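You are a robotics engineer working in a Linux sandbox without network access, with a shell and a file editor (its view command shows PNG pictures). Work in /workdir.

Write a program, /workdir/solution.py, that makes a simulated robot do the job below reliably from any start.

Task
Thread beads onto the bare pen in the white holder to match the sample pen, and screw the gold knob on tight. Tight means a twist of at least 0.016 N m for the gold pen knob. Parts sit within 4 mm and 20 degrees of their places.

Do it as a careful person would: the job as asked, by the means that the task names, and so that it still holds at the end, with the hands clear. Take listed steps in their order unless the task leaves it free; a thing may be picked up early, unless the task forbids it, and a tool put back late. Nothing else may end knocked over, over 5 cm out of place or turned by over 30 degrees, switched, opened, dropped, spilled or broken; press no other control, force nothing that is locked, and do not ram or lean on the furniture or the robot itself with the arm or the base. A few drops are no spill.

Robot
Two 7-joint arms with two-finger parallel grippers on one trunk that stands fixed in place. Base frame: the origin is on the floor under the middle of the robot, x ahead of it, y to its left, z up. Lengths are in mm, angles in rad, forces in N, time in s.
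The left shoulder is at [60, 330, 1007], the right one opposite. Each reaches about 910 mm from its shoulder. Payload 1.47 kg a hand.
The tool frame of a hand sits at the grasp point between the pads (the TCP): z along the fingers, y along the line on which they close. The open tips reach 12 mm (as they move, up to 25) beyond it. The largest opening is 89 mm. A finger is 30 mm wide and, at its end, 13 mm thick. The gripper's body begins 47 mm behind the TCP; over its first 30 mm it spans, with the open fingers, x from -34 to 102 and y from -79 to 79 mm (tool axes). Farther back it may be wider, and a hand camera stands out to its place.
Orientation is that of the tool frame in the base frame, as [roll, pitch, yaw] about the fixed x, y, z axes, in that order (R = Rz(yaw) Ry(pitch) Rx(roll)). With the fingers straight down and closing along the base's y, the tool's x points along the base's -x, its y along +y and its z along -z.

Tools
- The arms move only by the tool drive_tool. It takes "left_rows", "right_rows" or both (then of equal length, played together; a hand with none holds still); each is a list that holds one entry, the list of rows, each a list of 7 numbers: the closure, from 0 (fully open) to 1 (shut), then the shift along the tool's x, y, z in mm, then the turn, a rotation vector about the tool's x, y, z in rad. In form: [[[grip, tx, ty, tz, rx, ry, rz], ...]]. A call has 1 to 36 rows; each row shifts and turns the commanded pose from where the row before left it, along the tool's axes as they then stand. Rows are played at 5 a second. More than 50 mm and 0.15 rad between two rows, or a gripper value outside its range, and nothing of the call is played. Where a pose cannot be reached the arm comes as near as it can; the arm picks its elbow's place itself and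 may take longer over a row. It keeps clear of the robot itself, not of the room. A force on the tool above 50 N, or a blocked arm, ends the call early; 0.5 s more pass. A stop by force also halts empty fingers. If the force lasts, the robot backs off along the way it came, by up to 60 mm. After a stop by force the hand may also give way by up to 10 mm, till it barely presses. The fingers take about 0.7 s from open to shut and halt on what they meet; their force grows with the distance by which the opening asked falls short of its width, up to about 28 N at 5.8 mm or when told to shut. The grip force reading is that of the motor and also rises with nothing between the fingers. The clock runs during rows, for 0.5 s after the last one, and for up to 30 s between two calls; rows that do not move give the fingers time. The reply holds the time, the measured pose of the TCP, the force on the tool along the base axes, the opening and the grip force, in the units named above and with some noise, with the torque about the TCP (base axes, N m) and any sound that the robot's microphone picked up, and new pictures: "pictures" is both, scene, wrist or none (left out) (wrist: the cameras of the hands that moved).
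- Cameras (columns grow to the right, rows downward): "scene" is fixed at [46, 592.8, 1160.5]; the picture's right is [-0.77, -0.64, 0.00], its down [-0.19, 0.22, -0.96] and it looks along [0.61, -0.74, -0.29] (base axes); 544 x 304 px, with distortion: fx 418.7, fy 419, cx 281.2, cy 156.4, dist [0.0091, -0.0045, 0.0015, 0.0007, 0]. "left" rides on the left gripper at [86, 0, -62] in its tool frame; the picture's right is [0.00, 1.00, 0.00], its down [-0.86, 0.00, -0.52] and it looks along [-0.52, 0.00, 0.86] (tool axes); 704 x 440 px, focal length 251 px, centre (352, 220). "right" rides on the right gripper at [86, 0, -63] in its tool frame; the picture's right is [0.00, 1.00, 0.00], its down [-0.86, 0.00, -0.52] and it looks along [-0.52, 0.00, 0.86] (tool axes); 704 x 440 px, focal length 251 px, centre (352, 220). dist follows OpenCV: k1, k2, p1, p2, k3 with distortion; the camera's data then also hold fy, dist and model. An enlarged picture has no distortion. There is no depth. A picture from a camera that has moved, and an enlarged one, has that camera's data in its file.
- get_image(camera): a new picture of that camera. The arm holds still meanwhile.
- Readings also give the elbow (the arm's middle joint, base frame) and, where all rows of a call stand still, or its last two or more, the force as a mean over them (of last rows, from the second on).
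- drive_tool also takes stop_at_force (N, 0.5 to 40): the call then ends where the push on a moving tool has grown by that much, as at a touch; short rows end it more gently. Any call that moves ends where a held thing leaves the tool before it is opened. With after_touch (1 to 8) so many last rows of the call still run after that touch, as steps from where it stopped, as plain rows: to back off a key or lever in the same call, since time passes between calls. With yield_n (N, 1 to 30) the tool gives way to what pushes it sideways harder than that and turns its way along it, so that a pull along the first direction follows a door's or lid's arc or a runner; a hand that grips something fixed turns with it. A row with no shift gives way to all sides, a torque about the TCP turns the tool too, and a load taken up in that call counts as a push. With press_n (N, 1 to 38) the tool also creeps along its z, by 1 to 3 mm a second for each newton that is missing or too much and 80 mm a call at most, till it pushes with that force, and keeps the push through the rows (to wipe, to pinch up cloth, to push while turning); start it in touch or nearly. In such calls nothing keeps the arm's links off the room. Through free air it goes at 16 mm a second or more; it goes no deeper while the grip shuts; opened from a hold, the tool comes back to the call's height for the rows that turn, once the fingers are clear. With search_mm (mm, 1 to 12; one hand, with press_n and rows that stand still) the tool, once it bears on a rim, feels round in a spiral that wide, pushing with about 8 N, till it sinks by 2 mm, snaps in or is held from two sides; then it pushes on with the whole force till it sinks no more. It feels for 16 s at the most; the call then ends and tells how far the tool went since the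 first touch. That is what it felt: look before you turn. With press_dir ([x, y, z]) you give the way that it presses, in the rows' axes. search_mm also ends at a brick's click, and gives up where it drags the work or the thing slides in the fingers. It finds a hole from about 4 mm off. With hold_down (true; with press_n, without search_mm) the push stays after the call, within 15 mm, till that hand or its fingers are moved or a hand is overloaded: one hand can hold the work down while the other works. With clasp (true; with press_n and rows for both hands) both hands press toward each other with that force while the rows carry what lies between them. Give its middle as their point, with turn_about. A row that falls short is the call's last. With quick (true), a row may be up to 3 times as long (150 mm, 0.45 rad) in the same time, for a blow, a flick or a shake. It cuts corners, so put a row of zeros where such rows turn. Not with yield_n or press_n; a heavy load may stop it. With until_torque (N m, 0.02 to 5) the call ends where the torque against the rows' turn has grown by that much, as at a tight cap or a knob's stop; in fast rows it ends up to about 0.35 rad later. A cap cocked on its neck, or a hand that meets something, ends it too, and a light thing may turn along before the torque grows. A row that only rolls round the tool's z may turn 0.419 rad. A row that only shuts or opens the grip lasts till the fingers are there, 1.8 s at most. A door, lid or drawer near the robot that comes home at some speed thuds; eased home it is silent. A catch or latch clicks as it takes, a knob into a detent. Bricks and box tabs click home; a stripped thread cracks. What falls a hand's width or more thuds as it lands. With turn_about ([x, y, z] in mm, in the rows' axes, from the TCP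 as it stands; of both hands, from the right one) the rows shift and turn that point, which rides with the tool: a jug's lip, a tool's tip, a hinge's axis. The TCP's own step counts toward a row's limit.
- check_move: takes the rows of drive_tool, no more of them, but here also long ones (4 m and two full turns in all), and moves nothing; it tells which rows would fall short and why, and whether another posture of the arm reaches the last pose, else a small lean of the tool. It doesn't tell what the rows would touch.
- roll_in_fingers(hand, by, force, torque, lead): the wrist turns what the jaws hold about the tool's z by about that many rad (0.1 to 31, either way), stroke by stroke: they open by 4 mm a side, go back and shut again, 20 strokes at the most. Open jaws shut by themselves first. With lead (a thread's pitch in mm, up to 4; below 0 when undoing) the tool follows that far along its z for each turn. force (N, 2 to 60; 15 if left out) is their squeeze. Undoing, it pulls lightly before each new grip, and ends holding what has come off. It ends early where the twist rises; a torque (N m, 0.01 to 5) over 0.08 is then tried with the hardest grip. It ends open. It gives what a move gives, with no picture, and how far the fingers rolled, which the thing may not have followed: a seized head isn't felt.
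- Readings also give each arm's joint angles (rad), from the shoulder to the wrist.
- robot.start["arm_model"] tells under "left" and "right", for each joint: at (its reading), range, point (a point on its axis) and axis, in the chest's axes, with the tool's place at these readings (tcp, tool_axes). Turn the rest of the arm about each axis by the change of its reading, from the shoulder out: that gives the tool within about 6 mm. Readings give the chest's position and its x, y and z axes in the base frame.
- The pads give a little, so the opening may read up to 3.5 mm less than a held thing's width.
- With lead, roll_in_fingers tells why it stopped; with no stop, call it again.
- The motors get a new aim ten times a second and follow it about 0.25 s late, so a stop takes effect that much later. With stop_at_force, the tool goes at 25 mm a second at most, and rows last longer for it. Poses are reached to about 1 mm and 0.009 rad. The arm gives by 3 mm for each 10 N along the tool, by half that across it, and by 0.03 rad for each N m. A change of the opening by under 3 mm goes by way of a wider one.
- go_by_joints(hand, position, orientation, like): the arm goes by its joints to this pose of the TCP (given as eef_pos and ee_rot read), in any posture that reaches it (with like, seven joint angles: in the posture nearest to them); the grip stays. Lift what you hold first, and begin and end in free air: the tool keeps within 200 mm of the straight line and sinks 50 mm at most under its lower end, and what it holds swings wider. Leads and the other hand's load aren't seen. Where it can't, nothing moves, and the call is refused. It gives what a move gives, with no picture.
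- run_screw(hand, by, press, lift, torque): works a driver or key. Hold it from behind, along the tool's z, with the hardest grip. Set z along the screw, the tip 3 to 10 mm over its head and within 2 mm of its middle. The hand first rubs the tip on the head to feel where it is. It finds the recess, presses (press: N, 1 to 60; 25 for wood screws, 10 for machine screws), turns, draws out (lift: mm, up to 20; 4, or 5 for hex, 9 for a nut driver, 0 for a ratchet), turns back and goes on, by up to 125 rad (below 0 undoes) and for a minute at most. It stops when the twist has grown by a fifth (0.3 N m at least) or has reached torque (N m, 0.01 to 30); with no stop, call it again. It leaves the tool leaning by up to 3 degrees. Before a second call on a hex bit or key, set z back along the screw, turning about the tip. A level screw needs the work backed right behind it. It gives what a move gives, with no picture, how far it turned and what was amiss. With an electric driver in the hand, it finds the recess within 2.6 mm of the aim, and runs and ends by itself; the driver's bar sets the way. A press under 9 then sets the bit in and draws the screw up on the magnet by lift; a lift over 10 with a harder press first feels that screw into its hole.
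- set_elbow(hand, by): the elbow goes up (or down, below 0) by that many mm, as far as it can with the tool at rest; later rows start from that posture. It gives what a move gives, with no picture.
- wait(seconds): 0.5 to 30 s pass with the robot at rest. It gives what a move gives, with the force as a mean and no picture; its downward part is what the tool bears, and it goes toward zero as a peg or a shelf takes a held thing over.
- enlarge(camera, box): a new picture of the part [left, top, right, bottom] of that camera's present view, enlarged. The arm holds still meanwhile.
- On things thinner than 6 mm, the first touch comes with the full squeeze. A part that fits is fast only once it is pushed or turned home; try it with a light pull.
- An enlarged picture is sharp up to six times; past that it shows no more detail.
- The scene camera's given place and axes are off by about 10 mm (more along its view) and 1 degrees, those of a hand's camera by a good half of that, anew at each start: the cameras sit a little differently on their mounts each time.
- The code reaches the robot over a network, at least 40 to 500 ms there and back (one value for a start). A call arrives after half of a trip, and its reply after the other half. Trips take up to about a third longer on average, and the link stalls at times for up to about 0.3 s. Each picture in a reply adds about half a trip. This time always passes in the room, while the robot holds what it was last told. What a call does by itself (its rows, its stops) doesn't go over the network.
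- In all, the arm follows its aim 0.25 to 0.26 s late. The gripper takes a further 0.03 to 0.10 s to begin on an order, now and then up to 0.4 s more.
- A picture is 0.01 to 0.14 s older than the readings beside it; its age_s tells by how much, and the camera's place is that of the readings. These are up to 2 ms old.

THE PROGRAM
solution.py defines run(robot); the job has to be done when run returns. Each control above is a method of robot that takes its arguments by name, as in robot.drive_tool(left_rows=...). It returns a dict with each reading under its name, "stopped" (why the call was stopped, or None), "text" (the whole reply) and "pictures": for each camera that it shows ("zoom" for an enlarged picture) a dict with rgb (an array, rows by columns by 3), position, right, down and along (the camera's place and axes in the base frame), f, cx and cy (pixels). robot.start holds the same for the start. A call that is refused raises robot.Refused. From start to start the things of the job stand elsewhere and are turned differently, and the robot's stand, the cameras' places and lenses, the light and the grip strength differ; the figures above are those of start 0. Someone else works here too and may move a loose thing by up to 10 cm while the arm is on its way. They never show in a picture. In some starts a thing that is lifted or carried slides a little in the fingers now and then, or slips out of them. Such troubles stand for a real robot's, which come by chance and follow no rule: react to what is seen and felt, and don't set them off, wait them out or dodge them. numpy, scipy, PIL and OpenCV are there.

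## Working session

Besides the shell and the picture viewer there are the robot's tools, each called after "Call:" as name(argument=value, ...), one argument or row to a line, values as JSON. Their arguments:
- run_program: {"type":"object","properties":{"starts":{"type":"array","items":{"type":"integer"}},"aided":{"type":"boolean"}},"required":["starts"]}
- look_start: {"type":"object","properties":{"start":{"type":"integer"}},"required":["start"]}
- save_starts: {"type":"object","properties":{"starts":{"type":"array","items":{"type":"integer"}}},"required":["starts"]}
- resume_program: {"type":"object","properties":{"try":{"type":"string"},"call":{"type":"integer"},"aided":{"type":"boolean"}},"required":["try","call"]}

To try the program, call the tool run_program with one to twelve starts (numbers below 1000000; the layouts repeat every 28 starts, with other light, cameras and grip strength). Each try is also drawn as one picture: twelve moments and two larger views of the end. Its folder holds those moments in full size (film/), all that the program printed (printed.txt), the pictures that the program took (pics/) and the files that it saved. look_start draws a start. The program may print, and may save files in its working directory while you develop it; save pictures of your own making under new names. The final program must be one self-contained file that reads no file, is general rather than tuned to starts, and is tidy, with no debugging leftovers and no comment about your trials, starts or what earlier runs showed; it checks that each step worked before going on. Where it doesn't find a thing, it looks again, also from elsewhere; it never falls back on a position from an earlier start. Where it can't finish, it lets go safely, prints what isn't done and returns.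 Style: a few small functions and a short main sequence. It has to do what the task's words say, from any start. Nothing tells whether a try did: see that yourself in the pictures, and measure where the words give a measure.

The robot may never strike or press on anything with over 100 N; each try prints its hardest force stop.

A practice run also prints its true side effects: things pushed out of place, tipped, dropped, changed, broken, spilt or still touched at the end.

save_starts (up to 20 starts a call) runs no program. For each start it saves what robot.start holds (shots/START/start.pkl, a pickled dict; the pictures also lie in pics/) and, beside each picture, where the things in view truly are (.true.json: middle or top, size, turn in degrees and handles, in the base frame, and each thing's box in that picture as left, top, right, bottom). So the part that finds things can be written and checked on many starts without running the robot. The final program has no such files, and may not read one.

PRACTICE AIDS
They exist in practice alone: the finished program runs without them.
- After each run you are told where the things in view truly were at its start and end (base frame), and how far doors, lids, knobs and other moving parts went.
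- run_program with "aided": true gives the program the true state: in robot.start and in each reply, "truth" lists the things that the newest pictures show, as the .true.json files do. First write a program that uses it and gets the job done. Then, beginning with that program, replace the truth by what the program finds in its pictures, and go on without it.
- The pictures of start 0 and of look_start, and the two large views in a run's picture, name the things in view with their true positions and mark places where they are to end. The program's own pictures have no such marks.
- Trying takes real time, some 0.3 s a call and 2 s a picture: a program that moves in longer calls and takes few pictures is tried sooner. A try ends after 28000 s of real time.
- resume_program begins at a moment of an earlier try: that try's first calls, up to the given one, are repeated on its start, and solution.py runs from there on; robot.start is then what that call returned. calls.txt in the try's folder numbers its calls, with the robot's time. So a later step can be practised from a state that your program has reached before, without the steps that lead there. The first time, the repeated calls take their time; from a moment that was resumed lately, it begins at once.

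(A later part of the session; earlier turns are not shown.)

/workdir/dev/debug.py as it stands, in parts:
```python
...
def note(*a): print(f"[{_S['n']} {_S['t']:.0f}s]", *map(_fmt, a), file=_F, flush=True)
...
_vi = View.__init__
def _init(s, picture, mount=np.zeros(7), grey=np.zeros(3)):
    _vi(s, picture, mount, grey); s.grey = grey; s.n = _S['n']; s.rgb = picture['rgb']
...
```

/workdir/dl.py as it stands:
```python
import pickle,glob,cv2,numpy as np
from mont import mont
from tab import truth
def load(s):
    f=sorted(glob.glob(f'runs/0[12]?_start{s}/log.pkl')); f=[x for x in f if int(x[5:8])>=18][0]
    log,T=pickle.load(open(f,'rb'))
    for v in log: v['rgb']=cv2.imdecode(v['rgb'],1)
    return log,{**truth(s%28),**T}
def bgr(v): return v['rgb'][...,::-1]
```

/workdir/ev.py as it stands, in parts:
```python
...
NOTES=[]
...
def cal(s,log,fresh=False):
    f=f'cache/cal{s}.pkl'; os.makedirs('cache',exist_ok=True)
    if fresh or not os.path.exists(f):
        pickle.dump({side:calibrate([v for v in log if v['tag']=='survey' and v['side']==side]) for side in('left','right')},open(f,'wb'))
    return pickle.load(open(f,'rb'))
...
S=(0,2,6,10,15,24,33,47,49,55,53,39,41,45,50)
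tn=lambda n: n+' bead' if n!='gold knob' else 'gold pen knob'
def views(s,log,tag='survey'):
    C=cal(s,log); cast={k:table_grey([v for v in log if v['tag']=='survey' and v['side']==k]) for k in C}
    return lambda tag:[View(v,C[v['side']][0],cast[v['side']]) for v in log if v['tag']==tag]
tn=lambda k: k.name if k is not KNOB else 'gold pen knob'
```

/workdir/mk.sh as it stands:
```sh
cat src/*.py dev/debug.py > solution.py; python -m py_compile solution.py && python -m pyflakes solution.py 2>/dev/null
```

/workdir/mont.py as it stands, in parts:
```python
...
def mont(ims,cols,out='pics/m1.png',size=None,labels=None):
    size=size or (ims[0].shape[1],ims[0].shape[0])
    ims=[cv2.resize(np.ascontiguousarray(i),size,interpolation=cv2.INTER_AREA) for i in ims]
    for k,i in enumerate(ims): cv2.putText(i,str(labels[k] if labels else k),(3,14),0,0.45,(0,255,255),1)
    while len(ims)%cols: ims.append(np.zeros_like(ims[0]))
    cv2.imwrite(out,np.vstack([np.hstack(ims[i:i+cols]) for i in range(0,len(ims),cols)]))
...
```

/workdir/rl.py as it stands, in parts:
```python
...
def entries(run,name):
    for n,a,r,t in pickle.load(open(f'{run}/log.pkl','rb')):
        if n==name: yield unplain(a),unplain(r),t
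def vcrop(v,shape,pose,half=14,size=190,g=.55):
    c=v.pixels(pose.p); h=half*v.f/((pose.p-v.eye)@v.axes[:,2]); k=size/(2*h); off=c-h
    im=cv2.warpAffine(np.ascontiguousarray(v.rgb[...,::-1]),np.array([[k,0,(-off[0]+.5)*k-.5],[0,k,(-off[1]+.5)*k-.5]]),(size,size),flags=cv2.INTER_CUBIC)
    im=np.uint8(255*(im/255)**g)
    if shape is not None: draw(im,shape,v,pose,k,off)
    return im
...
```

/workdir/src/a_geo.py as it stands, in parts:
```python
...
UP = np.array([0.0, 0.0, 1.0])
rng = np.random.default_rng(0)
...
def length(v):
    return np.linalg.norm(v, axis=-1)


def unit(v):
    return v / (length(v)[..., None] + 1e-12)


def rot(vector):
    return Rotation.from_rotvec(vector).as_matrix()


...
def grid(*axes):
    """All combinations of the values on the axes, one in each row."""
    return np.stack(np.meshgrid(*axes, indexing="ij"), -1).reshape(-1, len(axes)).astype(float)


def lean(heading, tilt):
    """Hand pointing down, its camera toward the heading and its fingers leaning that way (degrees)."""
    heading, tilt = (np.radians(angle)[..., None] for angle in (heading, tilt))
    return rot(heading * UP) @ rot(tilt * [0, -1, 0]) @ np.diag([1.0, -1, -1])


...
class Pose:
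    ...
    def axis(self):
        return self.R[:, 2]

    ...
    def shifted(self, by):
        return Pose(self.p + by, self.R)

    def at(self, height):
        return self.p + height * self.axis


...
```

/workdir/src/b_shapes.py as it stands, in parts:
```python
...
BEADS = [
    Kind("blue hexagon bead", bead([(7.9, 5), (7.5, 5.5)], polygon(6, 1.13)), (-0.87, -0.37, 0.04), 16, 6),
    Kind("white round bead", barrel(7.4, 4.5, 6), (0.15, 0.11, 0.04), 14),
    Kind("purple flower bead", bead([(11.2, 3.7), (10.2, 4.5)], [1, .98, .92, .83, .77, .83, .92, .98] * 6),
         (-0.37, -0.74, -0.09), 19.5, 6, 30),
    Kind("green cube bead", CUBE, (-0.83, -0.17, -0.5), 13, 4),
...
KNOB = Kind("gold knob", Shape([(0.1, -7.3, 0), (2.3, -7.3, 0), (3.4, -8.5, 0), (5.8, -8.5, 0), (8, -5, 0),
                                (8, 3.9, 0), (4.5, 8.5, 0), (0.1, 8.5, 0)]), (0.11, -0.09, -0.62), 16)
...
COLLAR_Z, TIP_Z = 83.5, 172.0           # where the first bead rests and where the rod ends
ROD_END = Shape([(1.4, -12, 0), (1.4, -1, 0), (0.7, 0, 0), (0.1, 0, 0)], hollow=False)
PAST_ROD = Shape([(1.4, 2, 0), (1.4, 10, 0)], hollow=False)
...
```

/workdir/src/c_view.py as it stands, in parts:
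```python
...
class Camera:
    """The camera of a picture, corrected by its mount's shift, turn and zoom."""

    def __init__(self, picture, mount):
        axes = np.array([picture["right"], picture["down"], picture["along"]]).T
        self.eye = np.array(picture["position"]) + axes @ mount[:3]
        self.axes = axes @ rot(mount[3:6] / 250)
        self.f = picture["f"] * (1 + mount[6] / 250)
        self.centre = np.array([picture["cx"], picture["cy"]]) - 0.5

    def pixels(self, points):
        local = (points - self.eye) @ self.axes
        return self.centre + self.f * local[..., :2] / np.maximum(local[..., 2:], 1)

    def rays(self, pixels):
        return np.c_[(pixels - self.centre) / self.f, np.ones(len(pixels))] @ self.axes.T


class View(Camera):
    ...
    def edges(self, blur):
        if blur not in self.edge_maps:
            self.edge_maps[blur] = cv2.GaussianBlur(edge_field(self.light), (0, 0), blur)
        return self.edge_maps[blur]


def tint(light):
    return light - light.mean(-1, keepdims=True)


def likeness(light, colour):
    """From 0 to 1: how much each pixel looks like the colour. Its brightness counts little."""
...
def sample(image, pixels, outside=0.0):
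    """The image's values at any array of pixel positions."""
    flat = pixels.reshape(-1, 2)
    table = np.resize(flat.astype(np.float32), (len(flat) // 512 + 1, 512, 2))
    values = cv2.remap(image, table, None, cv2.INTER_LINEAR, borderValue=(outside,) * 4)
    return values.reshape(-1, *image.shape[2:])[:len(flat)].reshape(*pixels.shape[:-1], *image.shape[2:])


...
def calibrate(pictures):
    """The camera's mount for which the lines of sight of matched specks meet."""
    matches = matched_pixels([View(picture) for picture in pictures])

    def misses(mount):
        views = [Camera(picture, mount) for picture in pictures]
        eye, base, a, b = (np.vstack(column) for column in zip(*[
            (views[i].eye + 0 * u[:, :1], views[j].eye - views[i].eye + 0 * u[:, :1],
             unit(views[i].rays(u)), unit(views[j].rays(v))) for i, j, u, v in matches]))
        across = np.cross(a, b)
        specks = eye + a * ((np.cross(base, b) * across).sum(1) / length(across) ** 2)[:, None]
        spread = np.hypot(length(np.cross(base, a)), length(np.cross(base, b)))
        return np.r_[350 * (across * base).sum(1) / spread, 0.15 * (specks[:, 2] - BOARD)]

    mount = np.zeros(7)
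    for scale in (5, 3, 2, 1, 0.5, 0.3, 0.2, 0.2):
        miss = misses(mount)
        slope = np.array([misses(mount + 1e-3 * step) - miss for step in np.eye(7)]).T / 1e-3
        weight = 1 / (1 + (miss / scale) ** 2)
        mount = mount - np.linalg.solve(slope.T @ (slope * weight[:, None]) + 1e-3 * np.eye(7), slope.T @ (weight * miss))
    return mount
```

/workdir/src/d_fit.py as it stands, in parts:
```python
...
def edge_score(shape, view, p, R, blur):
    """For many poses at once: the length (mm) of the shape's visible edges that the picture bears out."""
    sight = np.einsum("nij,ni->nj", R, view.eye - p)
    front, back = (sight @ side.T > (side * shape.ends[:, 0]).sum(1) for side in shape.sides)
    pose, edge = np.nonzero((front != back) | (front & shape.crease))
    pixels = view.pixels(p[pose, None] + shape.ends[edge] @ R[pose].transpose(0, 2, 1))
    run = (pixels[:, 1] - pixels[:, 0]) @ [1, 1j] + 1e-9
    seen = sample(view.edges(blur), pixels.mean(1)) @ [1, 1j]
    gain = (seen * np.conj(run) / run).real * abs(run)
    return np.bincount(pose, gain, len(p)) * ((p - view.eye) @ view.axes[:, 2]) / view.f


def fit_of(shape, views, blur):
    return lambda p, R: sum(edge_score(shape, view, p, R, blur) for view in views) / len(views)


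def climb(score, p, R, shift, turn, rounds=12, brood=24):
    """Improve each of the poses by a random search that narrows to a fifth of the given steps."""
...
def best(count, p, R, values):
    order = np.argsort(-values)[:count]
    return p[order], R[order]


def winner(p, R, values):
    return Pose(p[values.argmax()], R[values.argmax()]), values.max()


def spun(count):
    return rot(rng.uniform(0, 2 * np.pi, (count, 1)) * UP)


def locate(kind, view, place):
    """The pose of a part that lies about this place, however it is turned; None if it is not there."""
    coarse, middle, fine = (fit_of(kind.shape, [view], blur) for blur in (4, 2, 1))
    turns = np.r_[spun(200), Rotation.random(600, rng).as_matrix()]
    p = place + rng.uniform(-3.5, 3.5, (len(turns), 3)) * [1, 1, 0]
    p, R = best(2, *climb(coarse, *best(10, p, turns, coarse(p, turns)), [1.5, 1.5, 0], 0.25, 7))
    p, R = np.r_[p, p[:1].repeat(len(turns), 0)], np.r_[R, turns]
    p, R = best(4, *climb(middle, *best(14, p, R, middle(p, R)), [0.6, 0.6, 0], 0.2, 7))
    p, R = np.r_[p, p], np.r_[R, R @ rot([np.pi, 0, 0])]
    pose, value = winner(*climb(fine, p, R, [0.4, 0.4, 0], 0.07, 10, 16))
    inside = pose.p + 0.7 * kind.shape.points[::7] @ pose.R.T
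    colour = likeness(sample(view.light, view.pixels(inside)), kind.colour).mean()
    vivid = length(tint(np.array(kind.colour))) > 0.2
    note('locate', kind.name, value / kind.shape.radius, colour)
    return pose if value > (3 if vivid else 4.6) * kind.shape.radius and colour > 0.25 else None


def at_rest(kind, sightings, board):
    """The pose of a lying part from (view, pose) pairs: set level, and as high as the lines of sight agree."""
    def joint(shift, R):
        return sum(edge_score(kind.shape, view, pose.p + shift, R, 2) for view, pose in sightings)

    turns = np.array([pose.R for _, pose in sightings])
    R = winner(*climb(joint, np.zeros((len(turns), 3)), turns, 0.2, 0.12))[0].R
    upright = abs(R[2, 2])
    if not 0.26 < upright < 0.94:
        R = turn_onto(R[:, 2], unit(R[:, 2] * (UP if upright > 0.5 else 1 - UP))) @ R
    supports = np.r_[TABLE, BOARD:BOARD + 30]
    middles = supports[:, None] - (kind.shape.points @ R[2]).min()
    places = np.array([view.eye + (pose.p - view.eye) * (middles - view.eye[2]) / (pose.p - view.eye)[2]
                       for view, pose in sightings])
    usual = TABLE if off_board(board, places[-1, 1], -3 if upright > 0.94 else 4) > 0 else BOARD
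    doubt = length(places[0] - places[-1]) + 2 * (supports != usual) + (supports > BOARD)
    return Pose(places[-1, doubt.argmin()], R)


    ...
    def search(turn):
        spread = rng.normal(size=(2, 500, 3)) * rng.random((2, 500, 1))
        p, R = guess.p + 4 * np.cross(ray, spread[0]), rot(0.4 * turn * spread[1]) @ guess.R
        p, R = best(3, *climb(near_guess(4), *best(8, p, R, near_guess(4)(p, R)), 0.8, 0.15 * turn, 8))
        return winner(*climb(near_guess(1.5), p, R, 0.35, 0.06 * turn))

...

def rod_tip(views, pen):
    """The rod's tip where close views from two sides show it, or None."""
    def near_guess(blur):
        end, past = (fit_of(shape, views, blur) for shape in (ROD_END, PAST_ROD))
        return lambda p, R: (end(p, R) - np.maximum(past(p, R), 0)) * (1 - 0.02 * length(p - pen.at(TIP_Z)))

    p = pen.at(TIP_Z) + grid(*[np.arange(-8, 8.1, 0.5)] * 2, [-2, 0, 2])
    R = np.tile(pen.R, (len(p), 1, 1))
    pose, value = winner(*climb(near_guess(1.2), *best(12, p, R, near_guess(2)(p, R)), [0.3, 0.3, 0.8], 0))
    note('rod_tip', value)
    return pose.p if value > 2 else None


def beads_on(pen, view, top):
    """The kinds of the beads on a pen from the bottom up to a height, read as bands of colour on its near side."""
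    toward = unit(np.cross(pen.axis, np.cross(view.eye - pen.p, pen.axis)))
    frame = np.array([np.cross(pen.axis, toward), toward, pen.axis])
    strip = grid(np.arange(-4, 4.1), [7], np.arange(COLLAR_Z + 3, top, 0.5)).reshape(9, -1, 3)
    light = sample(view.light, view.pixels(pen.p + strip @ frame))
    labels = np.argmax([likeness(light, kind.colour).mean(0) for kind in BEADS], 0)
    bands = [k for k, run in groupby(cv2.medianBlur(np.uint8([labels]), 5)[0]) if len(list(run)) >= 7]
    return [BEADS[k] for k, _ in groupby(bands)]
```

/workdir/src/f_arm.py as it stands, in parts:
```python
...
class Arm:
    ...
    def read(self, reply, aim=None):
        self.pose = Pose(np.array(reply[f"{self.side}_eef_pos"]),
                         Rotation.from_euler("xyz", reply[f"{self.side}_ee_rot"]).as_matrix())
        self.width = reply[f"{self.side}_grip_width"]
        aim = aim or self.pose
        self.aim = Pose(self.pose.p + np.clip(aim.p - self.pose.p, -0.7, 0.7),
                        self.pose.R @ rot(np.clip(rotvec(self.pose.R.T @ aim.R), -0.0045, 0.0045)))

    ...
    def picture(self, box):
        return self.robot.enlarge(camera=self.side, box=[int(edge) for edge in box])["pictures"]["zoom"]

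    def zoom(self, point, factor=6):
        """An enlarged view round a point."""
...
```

```bash
cd /workdir; cat > z6.py <<'E'
from rl import *
import collections
rows=[]
for run in sorted(glob.glob('runs/02[12]_*')):
    for (k,v,p),r,t in entries(run,'locate'):
        if t is None: continue
        c=np.array(t['centre']); ray=unit(c-v.eye)
        true=length(np.cross(p-v.eye,ray))<6
        pose=r or Pose(p)
        inside=pose.p+0.7*k.shape.points[::7]@pose.R.T
        L=sample(v.light,v.pixels(inside))
        rows.append((run[5:],v.n,k.name[:3],true,r is not None,np.median(L,0),{q.name[:3]:likeness(L,q.colour) for q in BEADS+[KNOB]}))
pickle.dump(rows,open('cache/col.pkl','wb'))
for name in [k.name[:3] for k in BEADS[:7]+[KNOB]]:
    R=[r for r in rows if r[2]==name and r[3]]
    col=np.array([r[5] for r in R]); k=[k for k in BEADS+[KNOB] if k.name[:3]==name][0]
    T=tint(col); w=tint(np.array(k.colour))
    print(name,len(R),'model',np.array(k.colour),'med',np.median(col,0),'strength',np.percentile(T@w/(w@w),[0,50,100]),'off',np.percentile(length(np.cross(T,unit(w))),[50,100]))
    for pw in (1,.25):
        own=np.array([(r[6][name]**pw).mean() for r in R]); oth=np.array([max((r[6][q]**pw).mean() for q in r[6] if q!=name) for r in R])
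        print('    ',pw,'own',np.percentile(own,[0,5,50]),'other',np.percentile(oth,[50,95,100]))
E
python z6.py; grep -h "locate white" runs/02[12]*/debug.txt | awk '{print $(NF-1)}' | sort -n | tr '\n' ' '; for k in blue purple green red yellow pink gold; do echo; echo -n "$k "; grep -h "locate $k" runs/02[12]*/debug.txt | awk '$NF>0.05{print $(NF-1)}' | sort -n | head -8 | tr '\n' ' '; done
```

```text
blu 41 model [-0.87 -0.37  0.04] med [-1.1  -0.53 -0.09] strength [0.93 1.06 1.15] off [0.01 0.03]
     1 own [0.69 0.71 0.79] other [0.   0.01 0.1 ]
     0.25 own [0.72 0.81 0.88] other [0.01 0.05 0.19]
whi 34 model [0.15 0.11 0.04] med [ 0.02 -0.01 -0.08] strength [0.68 1.14 1.66] off [0.   0.01]
     1 own [0.35 0.61 0.74] other [0.1  0.16 0.23]
     0.25 own [0.74 0.82 0.9 ] other [0.51 0.6  0.68]
pur 42 model [-0.37 -0.74 -0.09] med [-0.44 -0.82 -0.15] strength [0.93 1.06 1.25] off [0.01 0.14]
     1 own [0.19 0.19 0.74] other [0.   0.01 0.04]
     0.25 own [0.6  0.62 0.87] other [0.06 0.12 0.13]
gre 20 model [-0.83 -0.17 -0.5 ] med [-0.92 -0.26 -0.59] strength [0.85 1.02 1.16] off [0.02 0.04]
     1 own [0.6  0.68 0.73] other [0.   0.   0.02]
     0.25 own [0.8  0.82 0.86] other [0.04 0.07 0.07]
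red 23 model [-0.03 -1.19 -1.18] med [-0.05 -1.29 -1.26] strength [0.91 1.1  1.22] off [0.03 0.07]
     1 own [0.62 0.63 0.76] other [0.   0.02 0.02]
     0.25 own [0.76 0.78 0.89] other [0.08 0.15 0.15]
yel 22 model [ 0.25  0.04 -1.19] med [ 0.19 -0.04 -1.39] strength [0.86 1.12 1.19] off [0.01 0.02]
     1 own [0.66 0.67 0.82] other [0.07 0.2  0.29]
     0.25 own [0.73 0.74 0.91] other [0.32 0.48 0.56]
pin 21 model [ 0.13 -0.48 -0.25] med [ 0.   -0.63 -0.39] strength [0.99 1.04 1.13] off [0.01 0.04]
     1 own [0.66 0.71 0.82] other [0.02 0.04 0.11]
     0.25 own [0.83 0.84 0.92] other [0.36 0.4  0.49]
gol 24 model [ 0.11 -0.09 -0.62] med [ 0.08 -0.13 -0.66] strength [0.89 1.02 1.15] off [0.   0.02]
     1 own [0.85 0.93 0.97] other [0.15 0.21 0.25]
     0.25 own [0.95 0.98 0.99] other [0.6  0.66 0.67]
3.41 3.42 3.43 3.44 3.51 3.58 3.70 3.70 3.71 3.72 3.72 3.76 3.86 4.46 4.81 5.01 5.03 5.03 5.06 5.08 5.10 5.13 5.16 5.17 5.71 5.71 5.72 5.73 5.74 5.74 5.78 6.62 6.88 6.91 6.94 6.94 6.97 7.08 7.09 7.10 7.10 7.12 7.14 7.27 7.35 7.41 7.42 7.46 7.46 7.63 7.68 7.69 7.84 7.85 7.88 7.89 7.94 7.94 7.94 7.97 7.98 8.02 8.07 8.16 8.39 
blue 8.64 8.73 8.74 8.75 9.02 9.05 9.06 9.10 
purple 7.68 7.91 8.02 8.02 8.48 8.55 8.66 8.71 
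green 8.83 9.22 9.24 9.25 9.31 9.36 9.68 9.74 
red 7.52 7.94 9.41 9.68 9.76 9.91 9.96 9.99 
yellow 9.55 10.32 10.59 10.94 11.04 11.06 11.27 11.44 
pink 2.96 2.99 3.12 3.17 3.19 3.20 3.21 3.28 
gold 5.33 5.72 5.76 6.08 6.25 6.37 6.37 6.43 
```

```bash
cd /workdir; python - <<'E'
import re,glob,numpy as np,collections
D=collections.defaultdict(list)
for f in sorted(glob.glob('runs/02[12]_*/debug.txt')):
    L=open(f).read().split('\n')
    for a,b in zip(L,L[1:]):
        m=re.search(r'\] locate (\w+) .* (\S+) (\S+)$',a); n=re.search(r'locate -> \[(.*?)\] ax.*TRUE \[(.*?)\]',b)
        if m and n:
            p=np.array([float(x) for x in n[1].split()]); t=np.array([float(x) for x in n[2].split(',')])
            D[m[1],bool(np.linalg.norm(p-t)<9)].append((float(m[2]),f[14:16].strip('/'),p.round().tolist()))
for k in sorted(D):
    v=sorted(D[k]); print(k,len(v),[x[:2] for x in v[:3]] if k[1] else v[-1:]+v[:1])
E
ls t*.py; grep -l "locate(" t*.py; cat $(grep -l "locate(" t*.py | tail -1) | head -30
```

```text
('blue', False) 8 [(9.22, '7', [758.0, -8.0, 754.0]), (8.64, '7', [760.0, -7.0, 754.0])]
('blue', True) 41 [(8.73, '7'), (8.74, '7'), (9.02, '7')]
('gold', True) 24 [(5.33, '0'), (5.72, '0'), (5.76, '10')]
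('green', True) 20 [(8.83, '27'), (9.22, '4'), (9.24, '14')]
('pink', False) 16 [(3.8, '14', [703.0, 384.0, 755.0]), (3.12, '14', [705.0, 381.0, 758.0])]
('pink', True) 21 [(5.72, '6'), (5.88, '14'), (6.44, '6')]
('purple', False) 1 [(8.93, '20', [716.0, 178.0, 763.0]), (8.93, '20', [716.0, 178.0, 763.0])]
('purple', True) 27 [(7.68, '4'), (7.91, '0'), (8.02, '14')]
('red', True) 23 [(7.94, '27'), (9.41, '14'), (9.68, '14')]
('white', False) 17 [(5.78, '24', [821.0, 166.0, 750.0]), (4.81, '15', [820.0, 165.0, 756.0])]
('white', True) 34 [(6.62, '20'), (6.88, '21'), (6.91, '10')]
('yellow', True) 22 [(9.55, '0'), (10.32, '21'), (10.59, '0')]
t1.py
t10.py
t11.py
t12.py
t13.py
t14.py
t15.py
t16.py
t2.py
t3.py
t4.py
t5.py
t6.py
t7.py
t8.py
t9.py
tab.py
t16.py
t9.py
from ev import *
PP=pickle.load(open('cache/pens.pkl','rb')); Q={}; F={}
for s in S[int(sys.argv[1])::2]:
    log,T=load(s); W=views(s,log); n,p,R=PP[s][1]
    for v in W(n):
        o,z=beads_on(Pose(p-1.5*UP,R),v)
        w=min(beads_on.log,key=lambda x:eval(x[4:].replace('/','-')))
        print(s,o==BEADS[:7],w if o==BEADS[:7] else beads_on.log,end='; ')
    t=time.time()
    for k in BEADS[:7]+[KNOB]:
        tt=T[tn(k)]; c=np.array(tt['centre'])
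        for j,v in enumerate(W(tn(k))):
            P=locate(k,v,c+rng.normal(size=3)*.7-[.6,.5,0]); Q.setdefault(k.name,[]).append(shows.last)
            if P is None: print('\n   MISS',s,k.name,shows.last); continue
            tl=np.degrees(np.arccos(abs(P.axis[2]))); 
            ya=(np.degrees(np.arctan2(P.R[1,0],P.R[0,0]))-tt['yaw']+180/k.grips)%(360/k.grips)-180/k.grips
            if abs(tl-tt['tilt']%180)>7 or length(P.p-c)>3.5 or (k is KNOB and P.axis[2]<-.5) or (k is KNOB and tl>45): print('\n   ODD',s,j,k.name,P.p-c,round(tl),tt['tilt'],P.axis,end='')
        for j in range(1):
            a=rng.uniform(0,6.3); locate(k,v,c+25*np.array([np.cos(a),np.sin(a),0])); F.setdefault(k.name,[]).append(shows.last)
    print(' %.1f'%((time.time()-t)/24),flush=True)
for k in Q: print(k,np.min(Q[k],0),np.median(Q[k],0),'false',np.max(F[k],0))
```

```bash
cd /workdir; python - <<'E'
import re
s=open('src/c_view.py').read()
s=s.replace('''"""The camera of a picture, corrected by its mount's shift, turn and zoom."""''','''"""The camera of a picture, corrected by its mount's shift and turn."""''')
s=s.replace('''axes @ rot(mount[3:6] / 250)
        self.f = picture["f"] * (1 + mount[6] / 250)''','''axes @ rot(mount[3:6] / 250)
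        self.f = picture["f"]''')
s=s.replace('np.zeros(7)','np.zeros(6)').replace('np.eye(7)','np.eye(6)').replace('mount[3:6]','mount[3:]')
open('src/c_view.py','w').write(s)
s=open('dev/debug.py').read().replace('np.zeros(7)','np.zeros(6)'); open('dev/debug.py','w').write(s)
s=open('ev.py').read().replace("C[v['side']][0]","C[v['side']]").replace("cache/cal{s}","cache/cal6_{s}"); open('ev.py','w').write(s)
E
cat > z7.py <<'E'
from ev import *
Q={}
for s in S[int(sys.argv[1])::2]:
    log,T=load(s); W=views(s,log)
    for k in (BEADS[1],BEADS[6],KNOB):
        tt=T[tn(k)]; c=np.array(tt['centre'])
        for j,v in enumerate(W(tn(k))):
            P=locate(k,v,c+rng.normal(size=3)*.7); Q.setdefault(k.name,[]).append((round(NOTES[-1][2],1),s))
            if k is KNOB and tt['tilt']>30: print(s,j,P and P.axis,tt,NOTES[-1],unit(v.eye-c))
for k in Q: print(k,sorted(Q[k])[:8])
E
python z7.py 0 & python z7.py 1; wait
```

```text
24 0 [-0.82 -0.37 -0.43] {'name': 'gold pen knob', 'centre': [557.0, -279.0, 758.0], 'size': [16.0, 16.0, 17.0], 'yaw': 30.0, 'tilt': 90, 'foot_top_z': [748.0, 767.0]} ('locate', 'gold knob', np.float64(6.625951921416341), np.float32(0.8967777)) [-0.34 -0.24  0.91]
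24 1 [-0.89 -0.45  0.12] {'name': 'gold pen knob', 'centre': [557.0, -279.0, 758.0], 'size': [16.0, 16.0, 17.0], 'yaw': 30.0, 'tilt': 90, 'foot_top_z': [748.0, 767.0]} ('locate', 'gold knob', np.float64(6.850849786605212), np.float32(0.92851514)) [0.17 0.02 0.99]
white round bead [(np.float64(7.0), 10), (np.float64(7.1), 24), (np.float64(7.2), 24), (np.float64(7.4), 10), (np.float64(7.7), 45), (np.float64(7.8), 45), (np.float64(7.9), 55), (np.float64(8.1), 39)]
pink round bead [(np.float64(7.2), 39), (np.float64(7.8), 24), (np.float64(7.8), 39), (np.float64(7.9), 24), (np.float64(8.1), 2), (np.float64(8.1), 10), (np.float64(8.1), 45), (np.float64(8.1), 45)]
gold knob [(np.float64(6.6), 24), (np.float64(6.9), 24), (np.float64(7.1), 45), (np.float64(7.1), 47), (np.float64(7.5), 45), (np.float64(7.7), 10), (np.float64(7.7), 10), (np.float64(7.9), 2)]
0 0 [-0.02 -0.91 -0.41] {'name': 'gold pen knob', 'centre': [552.0, -136.0, 758.0], 'size': [16.0, 16.0, 17.0], 'yaw': -92.0, 'tilt': 90, 'foot_top_z': [747.0, 769.0]} ('locate', 'gold knob', np.float64(6.517784452693822), np.float32(0.96316135)) [-0.24 -0.34  0.91]
0 1 [-1.    0.03 -0.  ] {'name': 'gold pen knob', 'centre': [552.0, -136.0, 758.0], 'size': [16.0, 16.0, 17.0], 'yaw': -92.0, 'tilt': 90, 'foot_top_z': [747.0, 769.0]} ('locate', 'gold knob', np.float64(7.307948513708927), np.float32(0.9344365)) [0.16 0.04 0.99]
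white round bead [(np.float64(4.7), 15), (np.float64(7.3), 49), (np.float64(7.4), 49), (np.float64(7.5), 15), (np.float64(7.7), 53), (np.float64(7.9), 6), (np.float64(7.9), 53), (np.float64(8.0), 33)]
pink round bead [(np.float64(7.4), 6), (np.float64(8.0), 33), (np.float64(8.1), 0), (np.float64(8.2), 41), (np.float64(8.2), 49), (np.float64(8.2), 49), (np.float64(8.2), 50), (np.float64(8.4), 33)]
gold knob [(np.float64(6.2), 41), (np.float64(6.5), 0), (np.float64(7.3), 0), (np.float64(7.3), 6), (np.float64(7.4), 49), (np.float64(7.5), 53), (np.float64(7.6), 15), (np.float64(7.7), 33)]
```

```bash
cd /workdir; cat > z8.py <<'E'
from rl import *
ims=[];L=[]
V=[]
for s in (0,24):
    log,T=load(s); W=views(s,log); c=np.array(T['gold pen knob']['centre'])
    for v,raw in zip(W('gold pen knob'),[x for x in log if x['tag']=='gold pen knob']): v.rgb=raw['rgb']; V.append((s,v,c))
for (k,v,p),r,t in entries('runs/022_start0','locate'):
    if k is KNOB and r: V.append((f'0:{v.n}',v,np.array(t['centre'])))
for s,v,c in V[:7]: ims.append(vcrop(v,None,Pose(c),14,200,.7)); L.append(s)
for s,v,c in V[:7]:
    out=[]
    for a in (np.array([0,90,180,270])+(30 if s==24 else 0)):
        R=rot(np.radians(a)*UP)@rot([0,np.pi/2,0])
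        p=c+rng.normal(size=(6,3))*[1,1,0]
        P,val=winner(*climb(fit_of(KNOB.shape,[v],1),*climb(fit_of(KNOB.shape,[v],2),p,np.tile(R,(6,1,1)),[1,1,0],[0,0,.1])[:2],[.4,.4,0],[0,0,.05]))
        out.append((round(val/8,2),a,P))
    print(s,[o[:2] for o in out]); b=max(out,key=lambda o:o[0]); ims.append(vcrop(v,KNOB.shape,b[2],14,200,.7)); L.append(b[1])
mont(ims,min(7,len(V)),labels=L)
E
python z8.py
```

```text
0 [(np.float64(5.54), np.int64(0)), (np.float64(5.64), np.int64(90)), (np.float64(5.99), np.int64(180)), (np.float64(4.01), np.int64(270))]
0 [(np.float64(4.41), np.int64(0)), (np.float64(3.62), np.int64(90)), (np.float64(7.29), np.int64(180)), (np.float64(5.75), np.int64(270))]
24 [(np.float64(5.27), np.int64(30)), (np.float64(7.37), np.int64(120)), (np.float64(3.63), np.int64(210)), (np.float64(5.43), np.int64(300))]
24 [(np.float64(4.0), np.int64(30)), (np.float64(6.94), np.int64(120)), (np.float64(5.94), np.int64(210)), (np.float64(4.51), np.int64(300))]
0:263 [(np.float64(5.72), np.int64(0)), (np.float64(3.49), np.int64(90)), (np.float64(6.1), np.int64(180)), (np.float64(5.73), np.int64(270))]
0:301 [(np.float64(5.67), np.int64(0)), (np.float64(5.71), np.int64(90)), (np.float64(5.86), np.int64(180)), (np.float64(4.62), np.int64(270))]
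0:338 [(np.float64(4.81), np.int64(0)), (np.float64(4.19), np.int64(90)), (np.float64(3.33), np.int64(180)), (np.float64(6.38), np.int64(270))]
```

View /workdir/pics/m1.png

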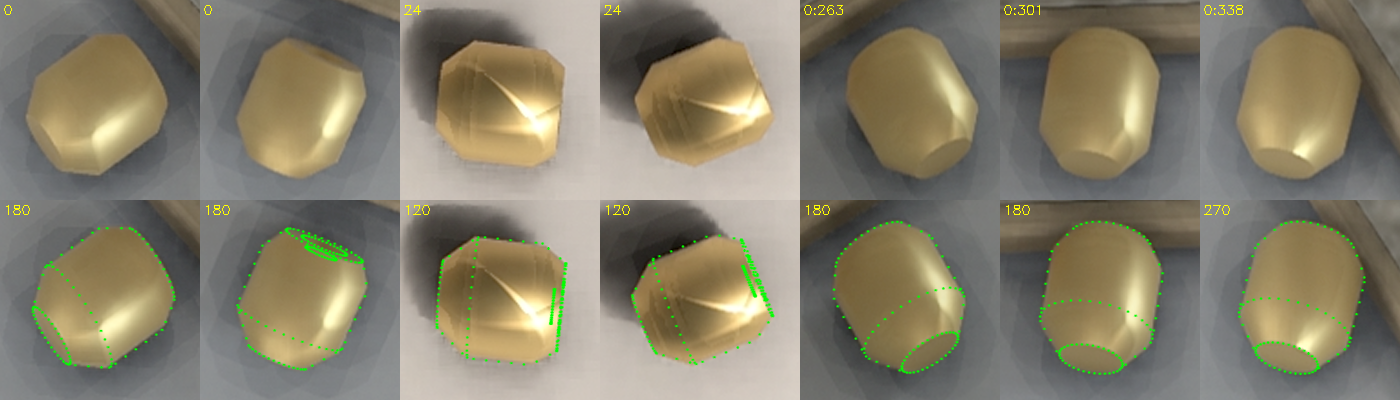

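```bash
cd /workdir; cp -r src src_022; python - <<'E'
s=open('src/d_fit.py').read()
s=s.replace('''    front, back = (sight @ side.T > (side * shape.ends[:, 0]).sum(1) for side in shape.sides)
    pose, edge = np.nonzero((front != back) | (front & shape.crease))
''','''    one, other = (sight @ side.T - (side * shape.ends[:, 0]).sum(1) for side in shape.sides)
    facing = np.minimum(one, other) > 0.25 * length(sight)[:, None]
    pose, edge = np.nonzero((one * other < 0) | (facing & shape.crease))
''')
a=s.index('def locate('); b=s.index('def at_rest(')
s=s[:a]+'''def locate(kind, view, place, strictness):
    """The pose of a part that lies about this place, however it is turned; None if it is not there."""
    coarse, middle, fine = (fit_of(kind.shape, [view], blur) for blur in (4, 2, 1))
    turns = np.r_[spun(200), spun(100) @ rot([np.pi / 2, 0, 0]) @ spun(100), Rotation.random(500, rng).as_matrix()]
    p = place + rng.uniform(-3.5, 3.5, (len(turns), 3)) * [1, 1, 0]
    p, R = best(2, *climb(coarse, *best(10, p, turns, coarse(p, turns)), [1.5, 1.5, 0], 0.25, 7))
    p, R = np.r_[p, p[:1].repeat(len(turns), 0)], np.r_[R, turns]
    p, R = best(4, *climb(middle, *best(20, p, R, middle(p, R)), [0.6, 0.6, 0], 0.2, 7))
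    p, R = np.r_[p, p], np.r_[R, R @ rot([np.pi, 0, 0])]
    pose, value = winner(*climb(fine, p, R, [0.4, 0.4, 0], 0.07, 10, 16))
    inside = pose.p + 0.7 * kind.shape.points[::7] @ pose.R.T
    colour = np.mean(likeness(sample(view.light, view.pixels(inside)), kind.colour) ** 0.25)
    vivid = length(tint(np.array(kind.colour))) > 0.2
    note('locate', kind.name, value / kind.shape.radius, colour)
    return pose if value > strictness * (4.3 if vivid else 6) * kind.shape.radius and colour > 0.45 else None


'''+s[b:]
open('src/d_fit.py','w').write(s)
E
cat > z9.py <<'E'
from rl import *
Q={}
def check(tag,k,v,c,tilt,yaw=None):
    P=locate(k,v,c+rng.normal(size=3)*[1,1,0],.5); Q.setdefault(k.name[:3],[]).append((round(float(NOTES[-1][2]),1),tag))
    if P is None: print('MISS',tag,k.name,NOTES[-1]); return
    tl=np.degrees(np.arccos(abs(P.axis[2]))); tt=min(tilt%180,180-tilt%180)
    if abs(tl-tt)>12 or (k is KNOB and P.axis[2]<-.5) or (k is KNOB and tt>45): print('ODD',tag,k.name,round(tl),tilt,P.axis,round(NOTES[-1][2],1),flush=True)
if sys.argv[1]=='a':
    for s in S:
        log,T=load(s); W=views(s,log)
        for k in BEADS[:7]+[KNOB]:
            tt=T[tn(k)]
            for j,v in enumerate(W(tn(k))): check(f'{s}.{j}',k,v,np.array(tt['centre']),tt['tilt'])
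else:
    for run in sorted(glob.glob('runs/022_*')):
        for (k,v,p),r,t in entries(run,'locate'):
            if t is None: continue
            c=np.array(t['centre'])
            if length(np.cross(p-v.eye,unit(c-v.eye)))<6 and c[2]<790: check(f'{run[14:]}:{v.n}',k,v,c,t['tilt'])
            elif r is not None or k is BEADS[1]: locate(k,v,p,1); Q.setdefault('false '+k.name[:3],[]).append((-round(float(NOTES[-1][2]),1),run[14:]))
for k in Q: print(k,len(Q[k]),sorted(Q[k])[:4])
E
time (python z9.py a > /tmp/a.txt & python z9.py b > /tmp/b.txt; wait); cat /tmp/a.txt /tmp/b.txt
```

```text
ODD 0.0 gold knob 85 90 [0.04 1.   0.09] 5.7
ODD 0.1 gold knob 83 90 [-0.99  0.03 -0.11] 6.6
MISS 2.0 red barrel bead ('locate', 'red barrel bead', np.float64(4.164593621090885), np.float32(0.43280107))
ODD 2.0 gold knob 41 0 [ 0.46  0.47 -0.75] 6.2
ODD 24.0 gold knob 50 90 [-0.69 -0.34 -0.65] 5.7
ODD 24.1 gold knob 65 90 [ 0.77  0.49 -0.41] 5.7
ODD 55.0 gold knob 40 0 [ 0.32  0.57 -0.76] 6.6
ODD 41.0 gold knob 85 0 [ 0.71 -0.7  -0.09] 4.8
blu 30 [(10.1, '6.0'), (10.6, '47.0'), (10.7, '15.0'), (10.7, '49.0')]
whi 30 [(4.7, '15.1'), (7.0, '10.1'), (7.1, '15.0'), (7.1, '24.0')]
pur 30 [(7.5, '53.1'), (7.9, '6.0'), (8.1, '39.0'), (8.3, '0.1')]
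gre 30 [(8.5, '0.1'), (8.6, '50.1'), (8.6, '55.1'), (8.7, '10.1')]
red 30 [(4.2, '2.0'), (8.1, '6.0'), (8.3, '24.0'), (8.3, '45.1')]
yel 30 [(7.6, '41.1'), (8.0, '2.1'), (8.1, '53.1'), (8.6, '0.1')]
pin 30 [(7.0, '39.1'), (7.1, '6.1'), (7.4, '39.0'), (7.8, '24.1')]
gol 30 [(4.8, '41.0'), (5.7, '0.0'), (5.7, '24.0'), (5.7, '24.1')]
ODD 0:263 gold knob 89 90 [-1.    0.03 -0.02] 5.9
ODD 0:301 gold knob 80 90 [ 0.22  0.96 -0.17] 5.7
ODD 0:338 gold knob 89 90 [-0.68 -0.73 -0.02] 6.2
ODD 0:376 gold knob 90 90 [-0.24 -0.97 -0.01] 5.8
ODD 0:414 gold knob 83 91 [0.65 0.75 0.12] 5.5
ODD 0:451 gold knob 87 90 [ 0.99  0.11 -0.04] 5.5
ODD 0:455 gold knob 71 90 [-0.94  0.04  0.33] 4.0
ODD 0:464 gold knob 88 90 [ 0.99  0.12 -0.03] 5.7
ODD 0:468 gold knob 73 90 [-0.95  0.    0.3 ] 4.2
ODD 0:472 gold knob 63 90 [-0.01  0.89 -0.46] 4.8
ODD 0:481 gold knob 87 90 [ 1.    0.08 -0.06] 5.5
ODD 0:485 gold knob 71 90 [-0.95  0.01  0.32] 4.3
blu 35 [(7.0, '7:144'), (7.2, '7:106'), (7.4, '7:33'), (8.1, '24:33')]
whi 30 [(6.6, '20:62'), (6.7, '14:62'), (6.9, '10:142'), (6.9, '21:127')]
pur 38 [(6.8, '0:98'), (6.9, '14:89'), (7.0, '4:127'), (7.2, '22:87')]
gre 18 [(7.0, '14:126'), (7.2, '14:116'), (7.6, '27:128'), (7.9, '4:154')]
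red 21 [(7.3, '0:152'), (7.6, '21:209'), (7.8, '27:277'), (8.2, '22:166')]
yel 20 [(8.5, '0:203'), (9.3, '21:236'), (9.4, '0:208'), (9.4, '14:180')]
pin 19 [(4.1, '6:207'), (6.2, '14:308'), (6.4, '6:203'), (6.4, '6:211')]
gol 22 [(4.0, '0:455'), (4.2, '0:468'), (4.3, '0:485'), (4.8, '0:472')]
false pin 16 [(-2.9, '14'), (-2.8, '14'), (-2.7, '14'), (-2.7, '14')]
false whi 31 [(-5.8, '24'), (-5.7, '24'), (-5.7, '24'), (-5.7, '24')]
false blu 8 [(-7.1, '7'), (-7.1, '7'), (-7.1, '7'), (-7.0, '7')]
real	3m46.367s
user	6m53.860s
sys	0m15.181s
```

```bash
cd /workdir; python - <<'E'
s=open('src/d_fit.py').read()
a=s.index('def locate('); b=s.index('    upright = abs(R[2, 2])')
s=s[:a]+'''def locate(kind, view, place, strictness):
    """The pose of a part that lies about this place; None if it is not there. Only beads are taken to lean."""
    coarse, middle, fine = (fit_of(kind.shape, [view], blur) for blur in (6, 2, 1))
    free = UP if kind is KNOB else np.ones(3)
    lying = spun(500) @ rot([np.pi / 2, 0, 0]) if kind is KNOB else Rotation.random(500, rng).as_matrix()
    turns = np.r_[spun(300), lying]
    p = place + rng.uniform(-4, 4, (len(turns), 3)) * [1, 1, 0]
    p, R = best(2, *climb(coarse, *best(12, p, turns, coarse(p, turns)), [1.5, 1.5, 0], 0.25 * free, 7))
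    p, R = np.r_[p, p[0] + rng.normal(0, 0.3, (len(turns), 3))], np.r_[R, turns]
    p, R = best(5, *climb(middle, *best(20, p, R, middle(p, R)), [0.6, 0.6, 0], 0.2 * free, 7))
    p, R = np.r_[p, p], np.r_[R, R @ rot([np.pi, 0, 0])]
    pose, value = winner(*climb(fine, p, R, [0.4, 0.4, 0], 0.07 * free, 10, 16))
    inside = pose.p + 0.7 * kind.shape.points[::7] @ pose.R.T
    colour = np.mean(likeness(sample(view.light, view.pixels(inside)), kind.colour) ** 0.25)
    vivid = length(tint(np.array(kind.colour))) > 0.2
    note('locate', kind.name, value / kind.shape.radius, colour)
    return pose if value > strictness * (4.3 if vivid else 6) * kind.shape.radius and colour > 0.45 else None


def at_rest(kind, sightings, board):
    """The pose of a lying part from (view, pose) pairs: set level, and as high as the lines of sight agree."""
    def joint(shift, R):
        return sum(edge_score(kind.shape, view, pose.p + shift, R, 2) for view, pose in sightings)

    turns = np.array([pose.R for _, pose in sightings])
    R = winner(*climb(joint, np.zeros((len(turns), 3)), turns, 0.2, 0.12 * (UP if kind is KNOB else 1)))[0].R
'''+s[b:]
open('src/d_fit.py','w').write(s)
E
cat > z10.py <<'E'
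from rl import *
V=[]
for s in S:
    log,T=load(s); W=views(s,log); t=T['gold pen knob']
    V+=[(f'{s}',v,t) for v in W('gold pen knob')]
for run in sorted(glob.glob('runs/022_*')):
    for (k,v,p),r,t in entries(run,'locate'):
        if k is KNOB and length(np.cross(p-v.eye,unit(t['centre']-v.eye)))<6: V.append((f'{run[14:]}:{v.n}',v,t))
for tag,v,t in V[int(sys.argv[1])::2]:
    c=np.array(t['centre']); P=locate(KNOB,v,c+rng.normal(size=3)*[1,1,0],.5); val=NOTES[-1][2]
    if t['tilt']>30 or P is None or P.axis[2]<.9 or val<5.5: print(tag,t['tilt'],'yaw+90',(t['yaw']+90)%180,'fit',P and (round(np.degrees(np.arctan2(P.axis[1],P.axis[0])))%360,round(P.axis[2])),round(val,1))
E
python z10.py 0 > /tmp/a.txt & python z10.py 1 > /tmp/b.txt; wait; sort /tmp/a.txt /tmp/b.txt
```

```text
0 90 yaw+90 178.0 fit (178, 0) 5.3
0 90 yaw+90 178.0 fit (90, 0) 5.3
0:263 90 yaw+90 178.0 fit (178, 0) 5.9
0:301 90 yaw+90 172.0 fit (171, 0) 5.7
0:338 90 yaw+90 47.0 fit (227, 0) 6.1
0:376 90 yaw+90 76.0 fit (256, 0) 5.8
0:414 91 yaw+90 141.0 fit (48, 0) 5.0
0:451 90 yaw+90 92.0 fit (12, 0) 5.2
0:455 90 yaw+90 92.0 fit (270, 0) 4.3
0:464 90 yaw+90 92.0 fit (12, 0) 5.3
0:468 90 yaw+90 92.0 fit (271, 0) 4.2
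0:472 90 yaw+90 92.0 fit (271, 0) 5.0
0:481 90 yaw+90 92.0 fit (13, 0) 5.2
0:485 90 yaw+90 92.0 fit (271, 0) 4.2
10:310 0 yaw+90 58.0 fit (0, 1) 4.7
24 90 yaw+90 120.0 fit (119, 0) 5.1
24 90 yaw+90 120.0 fit (42, 0) 4.8
41 0 yaw+90 89.0 fit (329, 0) 4.4
```

```bash
cd /workdir; cat > z11.py <<'E'
from rl import *
V=[]
for s,j in ((0,0),(24,1),(41,0),(2,0)):
    log,T=load(s); W=views(s,log); t=T['gold pen knob']; v=W('gold pen knob')[j]; v.rgb=[x for x in log if x['tag']=='gold pen knob'][j]['rgb']
    V.append((f'{s}',v,t,{0:180,24:120}.get(s)))
for (k,v,p),r,t in entries('runs/022_start0','locate'):
    if v.n in (414,451,455): V.append((f'{v.n}',v,t,{414:321,451:270,455:270}[v.n]))
ims=[];L=[];I2=[];I3=[]
for tag,v,t,a in V:
    c=np.array(t['centre']); best_=None
    for R in ([np.eye(3)] if a is None else [rot(np.radians(b)*UP)@rot([0,np.pi/2,0]) for b in (a,a+180)]):
        p=c+rng.normal(size=(8,3))*[1.5,1.5,0]
        r=winner(*climb(fit_of(KNOB.shape,[v],1),*climb(fit_of(KNOB.shape,[v],3),p,np.tile(R,(8,1,1)),[1,1,0],[0,0,.1])[:2],[.4,.4,0],[0,0,.05]))
        if best_ is None or r[1]>best_[1]: best_=r
    P,val=best_
    ims.append(vcrop(v,KNOB.shape,P,12,200,.7)); L.append(f'{tag} {val/8:.1f}')
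    rgb=v.rgb
    v.rgb=np.uint8(np.clip(length(v.edges(1))*255,0,255))[...,None].repeat(3,2); I2.append(vcrop(v,None,P,12,200,1))
    w=tint(np.array(KNOB.colour)); v.rgb=np.uint8(np.clip(tint(v.light)@w/(w@w)*200,0,255))[...,None].repeat(3,2); I3.append(vcrop(v,None,P,12,200,1))
    print(tag,v.f/length(v.eye-c))
mont(ims+I2+I3,7,labels=L+['']*14)
E
python z11.py
```

```text
0 3.6450509505154067
24 4.126352487216469
41 3.874467030003941
2 3.902688017307701
414 3.692613646409186
451 3.691475026247453
455 9.80202627624871
```

View /workdir/pics/m1.png

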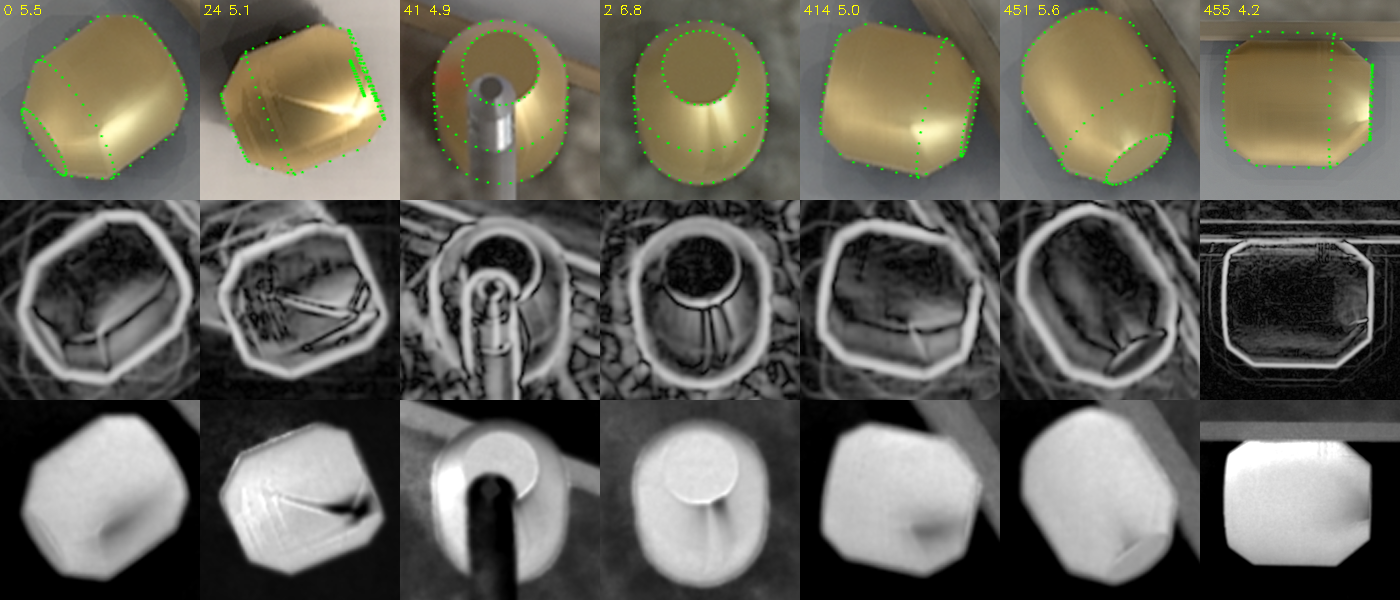

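```bash
cd /workdir; python - <<'E'
s=open('src/d_fit.py').read()
s=s.replace('''    p, R = best(5, *climb(middle, *best(20, p, R, middle(p, R)), [0.6, 0.6, 0], 0.2 * free, 7))
    p, R = np.r_[p, p], np.r_[R, R @ rot([np.pi, 0, 0])]
''','''    p, R = best(4, *climb(middle, *best(16, p, R, middle(p, R)), [0.6, 0.6, 0], 0.2 * free, 7))
    R = np.r_[R, rot([[0, 0, np.pi / 2], [0, 0, -np.pi / 2]]) @ R[0]]
    p, R = np.tile(p[[0, 1, 2, 3, 0, 0]], (2, 1)), np.r_[R, R @ rot([np.pi, 0, 0])]
    p, R = best(5, *climb(middle, p, R, [0.6, 0.6, 0], 0.2 * free, 6, 16))
''')
a=s.index('def rod_tip('); b=s.index('def beads_on(')
s=s[:a]+'''def rod_tip(views, pen):
    """The rod's tip where both of two close views show it, or None."""
    def support(blur):
        return lambda p, R: np.prod([np.maximum(edge_score(ROD_END, view, p, R, blur) - np.maximum(
            edge_score(PAST_ROD, view, p, R, blur), 0), 0) for view in views], 0) ** 0.5

    p = pen.at(TIP_Z) + grid(*[np.arange(-8, 8.1, 0.6)] * 2, np.arange(-4, 4.1, 1.6))
    R = np.tile(pen.R, (len(p), 1, 1))
    p, R = best(6, *climb(support(3), *best(20, p, R, support(4)(p, R)), [0.4, 0.4, 1], 0, 6))
    pose, value = winner(*climb(support(1.2), p, R, [0.2, 0.2, 0.6], 0))
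    note('rod_tip', value)
    return pose.p if value > 3 else None


'''+s[b:]
open('src/d_fit.py','w').write(s)
E
cat > z12.py <<'E'
from rl import *
import collections
for run in sorted(glob.glob('runs/022_*'))[int(sys.argv[1])::2]:
    out=[];t0=time.time();n=0
    for (vs,pen),r,t in entries(run,'rod_tip'):
        if t['tilt']<3: pen=pen.shifted((t['centre'][2]+86-pen.at(TIP_Z)[2])*UP)
        tip=rod_tip(vs,pen); n+=1; v=NOTES[-1][1]
        out.append(f'{v:.1f}'+('' if tip is not None and length(tip-r)<.8 else f'({vs[1].n}:{None if tip is None else (tip-r).round(1)})'))
    print(run[14:],' '.join(out),f'{(time.time()-t0)/n:.1f}s')
E
python z12.py 0 > /tmp/a.txt & python z12.py 1 > /tmp/b.txt; wait; cat /tmp/a.txt /tmp/b.txt; python z10.py 0 > /tmp/a.txt & python z10.py 1 > /tmp/b.txt; wait; sort /tmp/a.txt /tmp/b.txt
```

```text
0 5.1(43:[-0.   0.1 -2.3]) 6.0 5.6 5.3 3.8 4.0 7.5(249:[ 0.2 -0.1 -2. ]) 1.2s
14 7.9 10.8 10.8 8.3 8.6 5.1 7.6 7.4 5.1 7.7(328:[0.4 0.1 6.6]) 1.3s
20 4.9 9.7 1.2s
22 6.1 6.0 5.5 5.9 5.6 4.9(202:[ 7.3  2.8 -7.8]) 8.7 6.9 1.3s
27 10.1 9.5 6.1 6.7 4.5 1.2s
6 8.0 4.9(71:[-0.1  0.  -2.8]) 8.0 7.9 7.8 8.5 2.5(225:None) 2.3(236:None) 7.8 1.2s
10 5.3 4.8 4.8 5.3 5.0 5.0 4.9 5.9 7.7 7.3 1.2s
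15 8.7 1.1s
21 5.5 4.6 4.9 4.8 5.1 4.9 8.2 6.5 1.4s
24 7.5 7.5 6.9 1.2s
4 4.6 7.8 6.4 6.8(136:[ 1.9 -0.3  1.5]) 7.6 6.1 4.1(265:[ 9.  -9.1 -2.7]) 7.5(293:[ 0.1 -0.  -1.9]) 6.3 1.3s
7 8.4(42:[-3.3 -0.  -4.3]) 7.8(53:[ 0.   0.  -1.3]) 9.2 8.8 8.2 8.4 9.2 7.4(176:[-0.6 -0.  -0.6]) 8.6 1.2s
0 90 yaw+90 178.0 fit (179, 0) 5.3
0 90 yaw+90 178.0 fit (5, 0) 5.4
0:263 90 yaw+90 178.0 fit (178, 0) 5.9
0:301 90 yaw+90 172.0 fit (171, 0) 5.7
0:338 90 yaw+90 47.0 fit (227, 0) 6.1
0:376 90 yaw+90 76.0 fit (256, 0) 5.8
0:414 91 yaw+90 141.0 fit (316, 0) 5.0
0:451 90 yaw+90 92.0 fit (272, 0) 5.6
0:455 90 yaw+90 92.0 fit (271, 0) 4.4
0:464 90 yaw+90 92.0 fit (272, 0) 5.6
0:468 90 yaw+90 92.0 fit (271, 0) 4.2
0:472 90 yaw+90 92.0 fit (271, 0) 5.0
0:481 90 yaw+90 92.0 fit (13, 0) 5.2
0:485 90 yaw+90 92.0 fit (271, 0) 4.3
10:310 0 yaw+90 58.0 fit (0, 1) 4.8
24 90 yaw+90 120.0 fit (120, 0) 5.1
24 90 yaw+90 120.0 fit (120, 0) 5.2
41 0 yaw+90 89.0 fit (329, 0) 4.4
```

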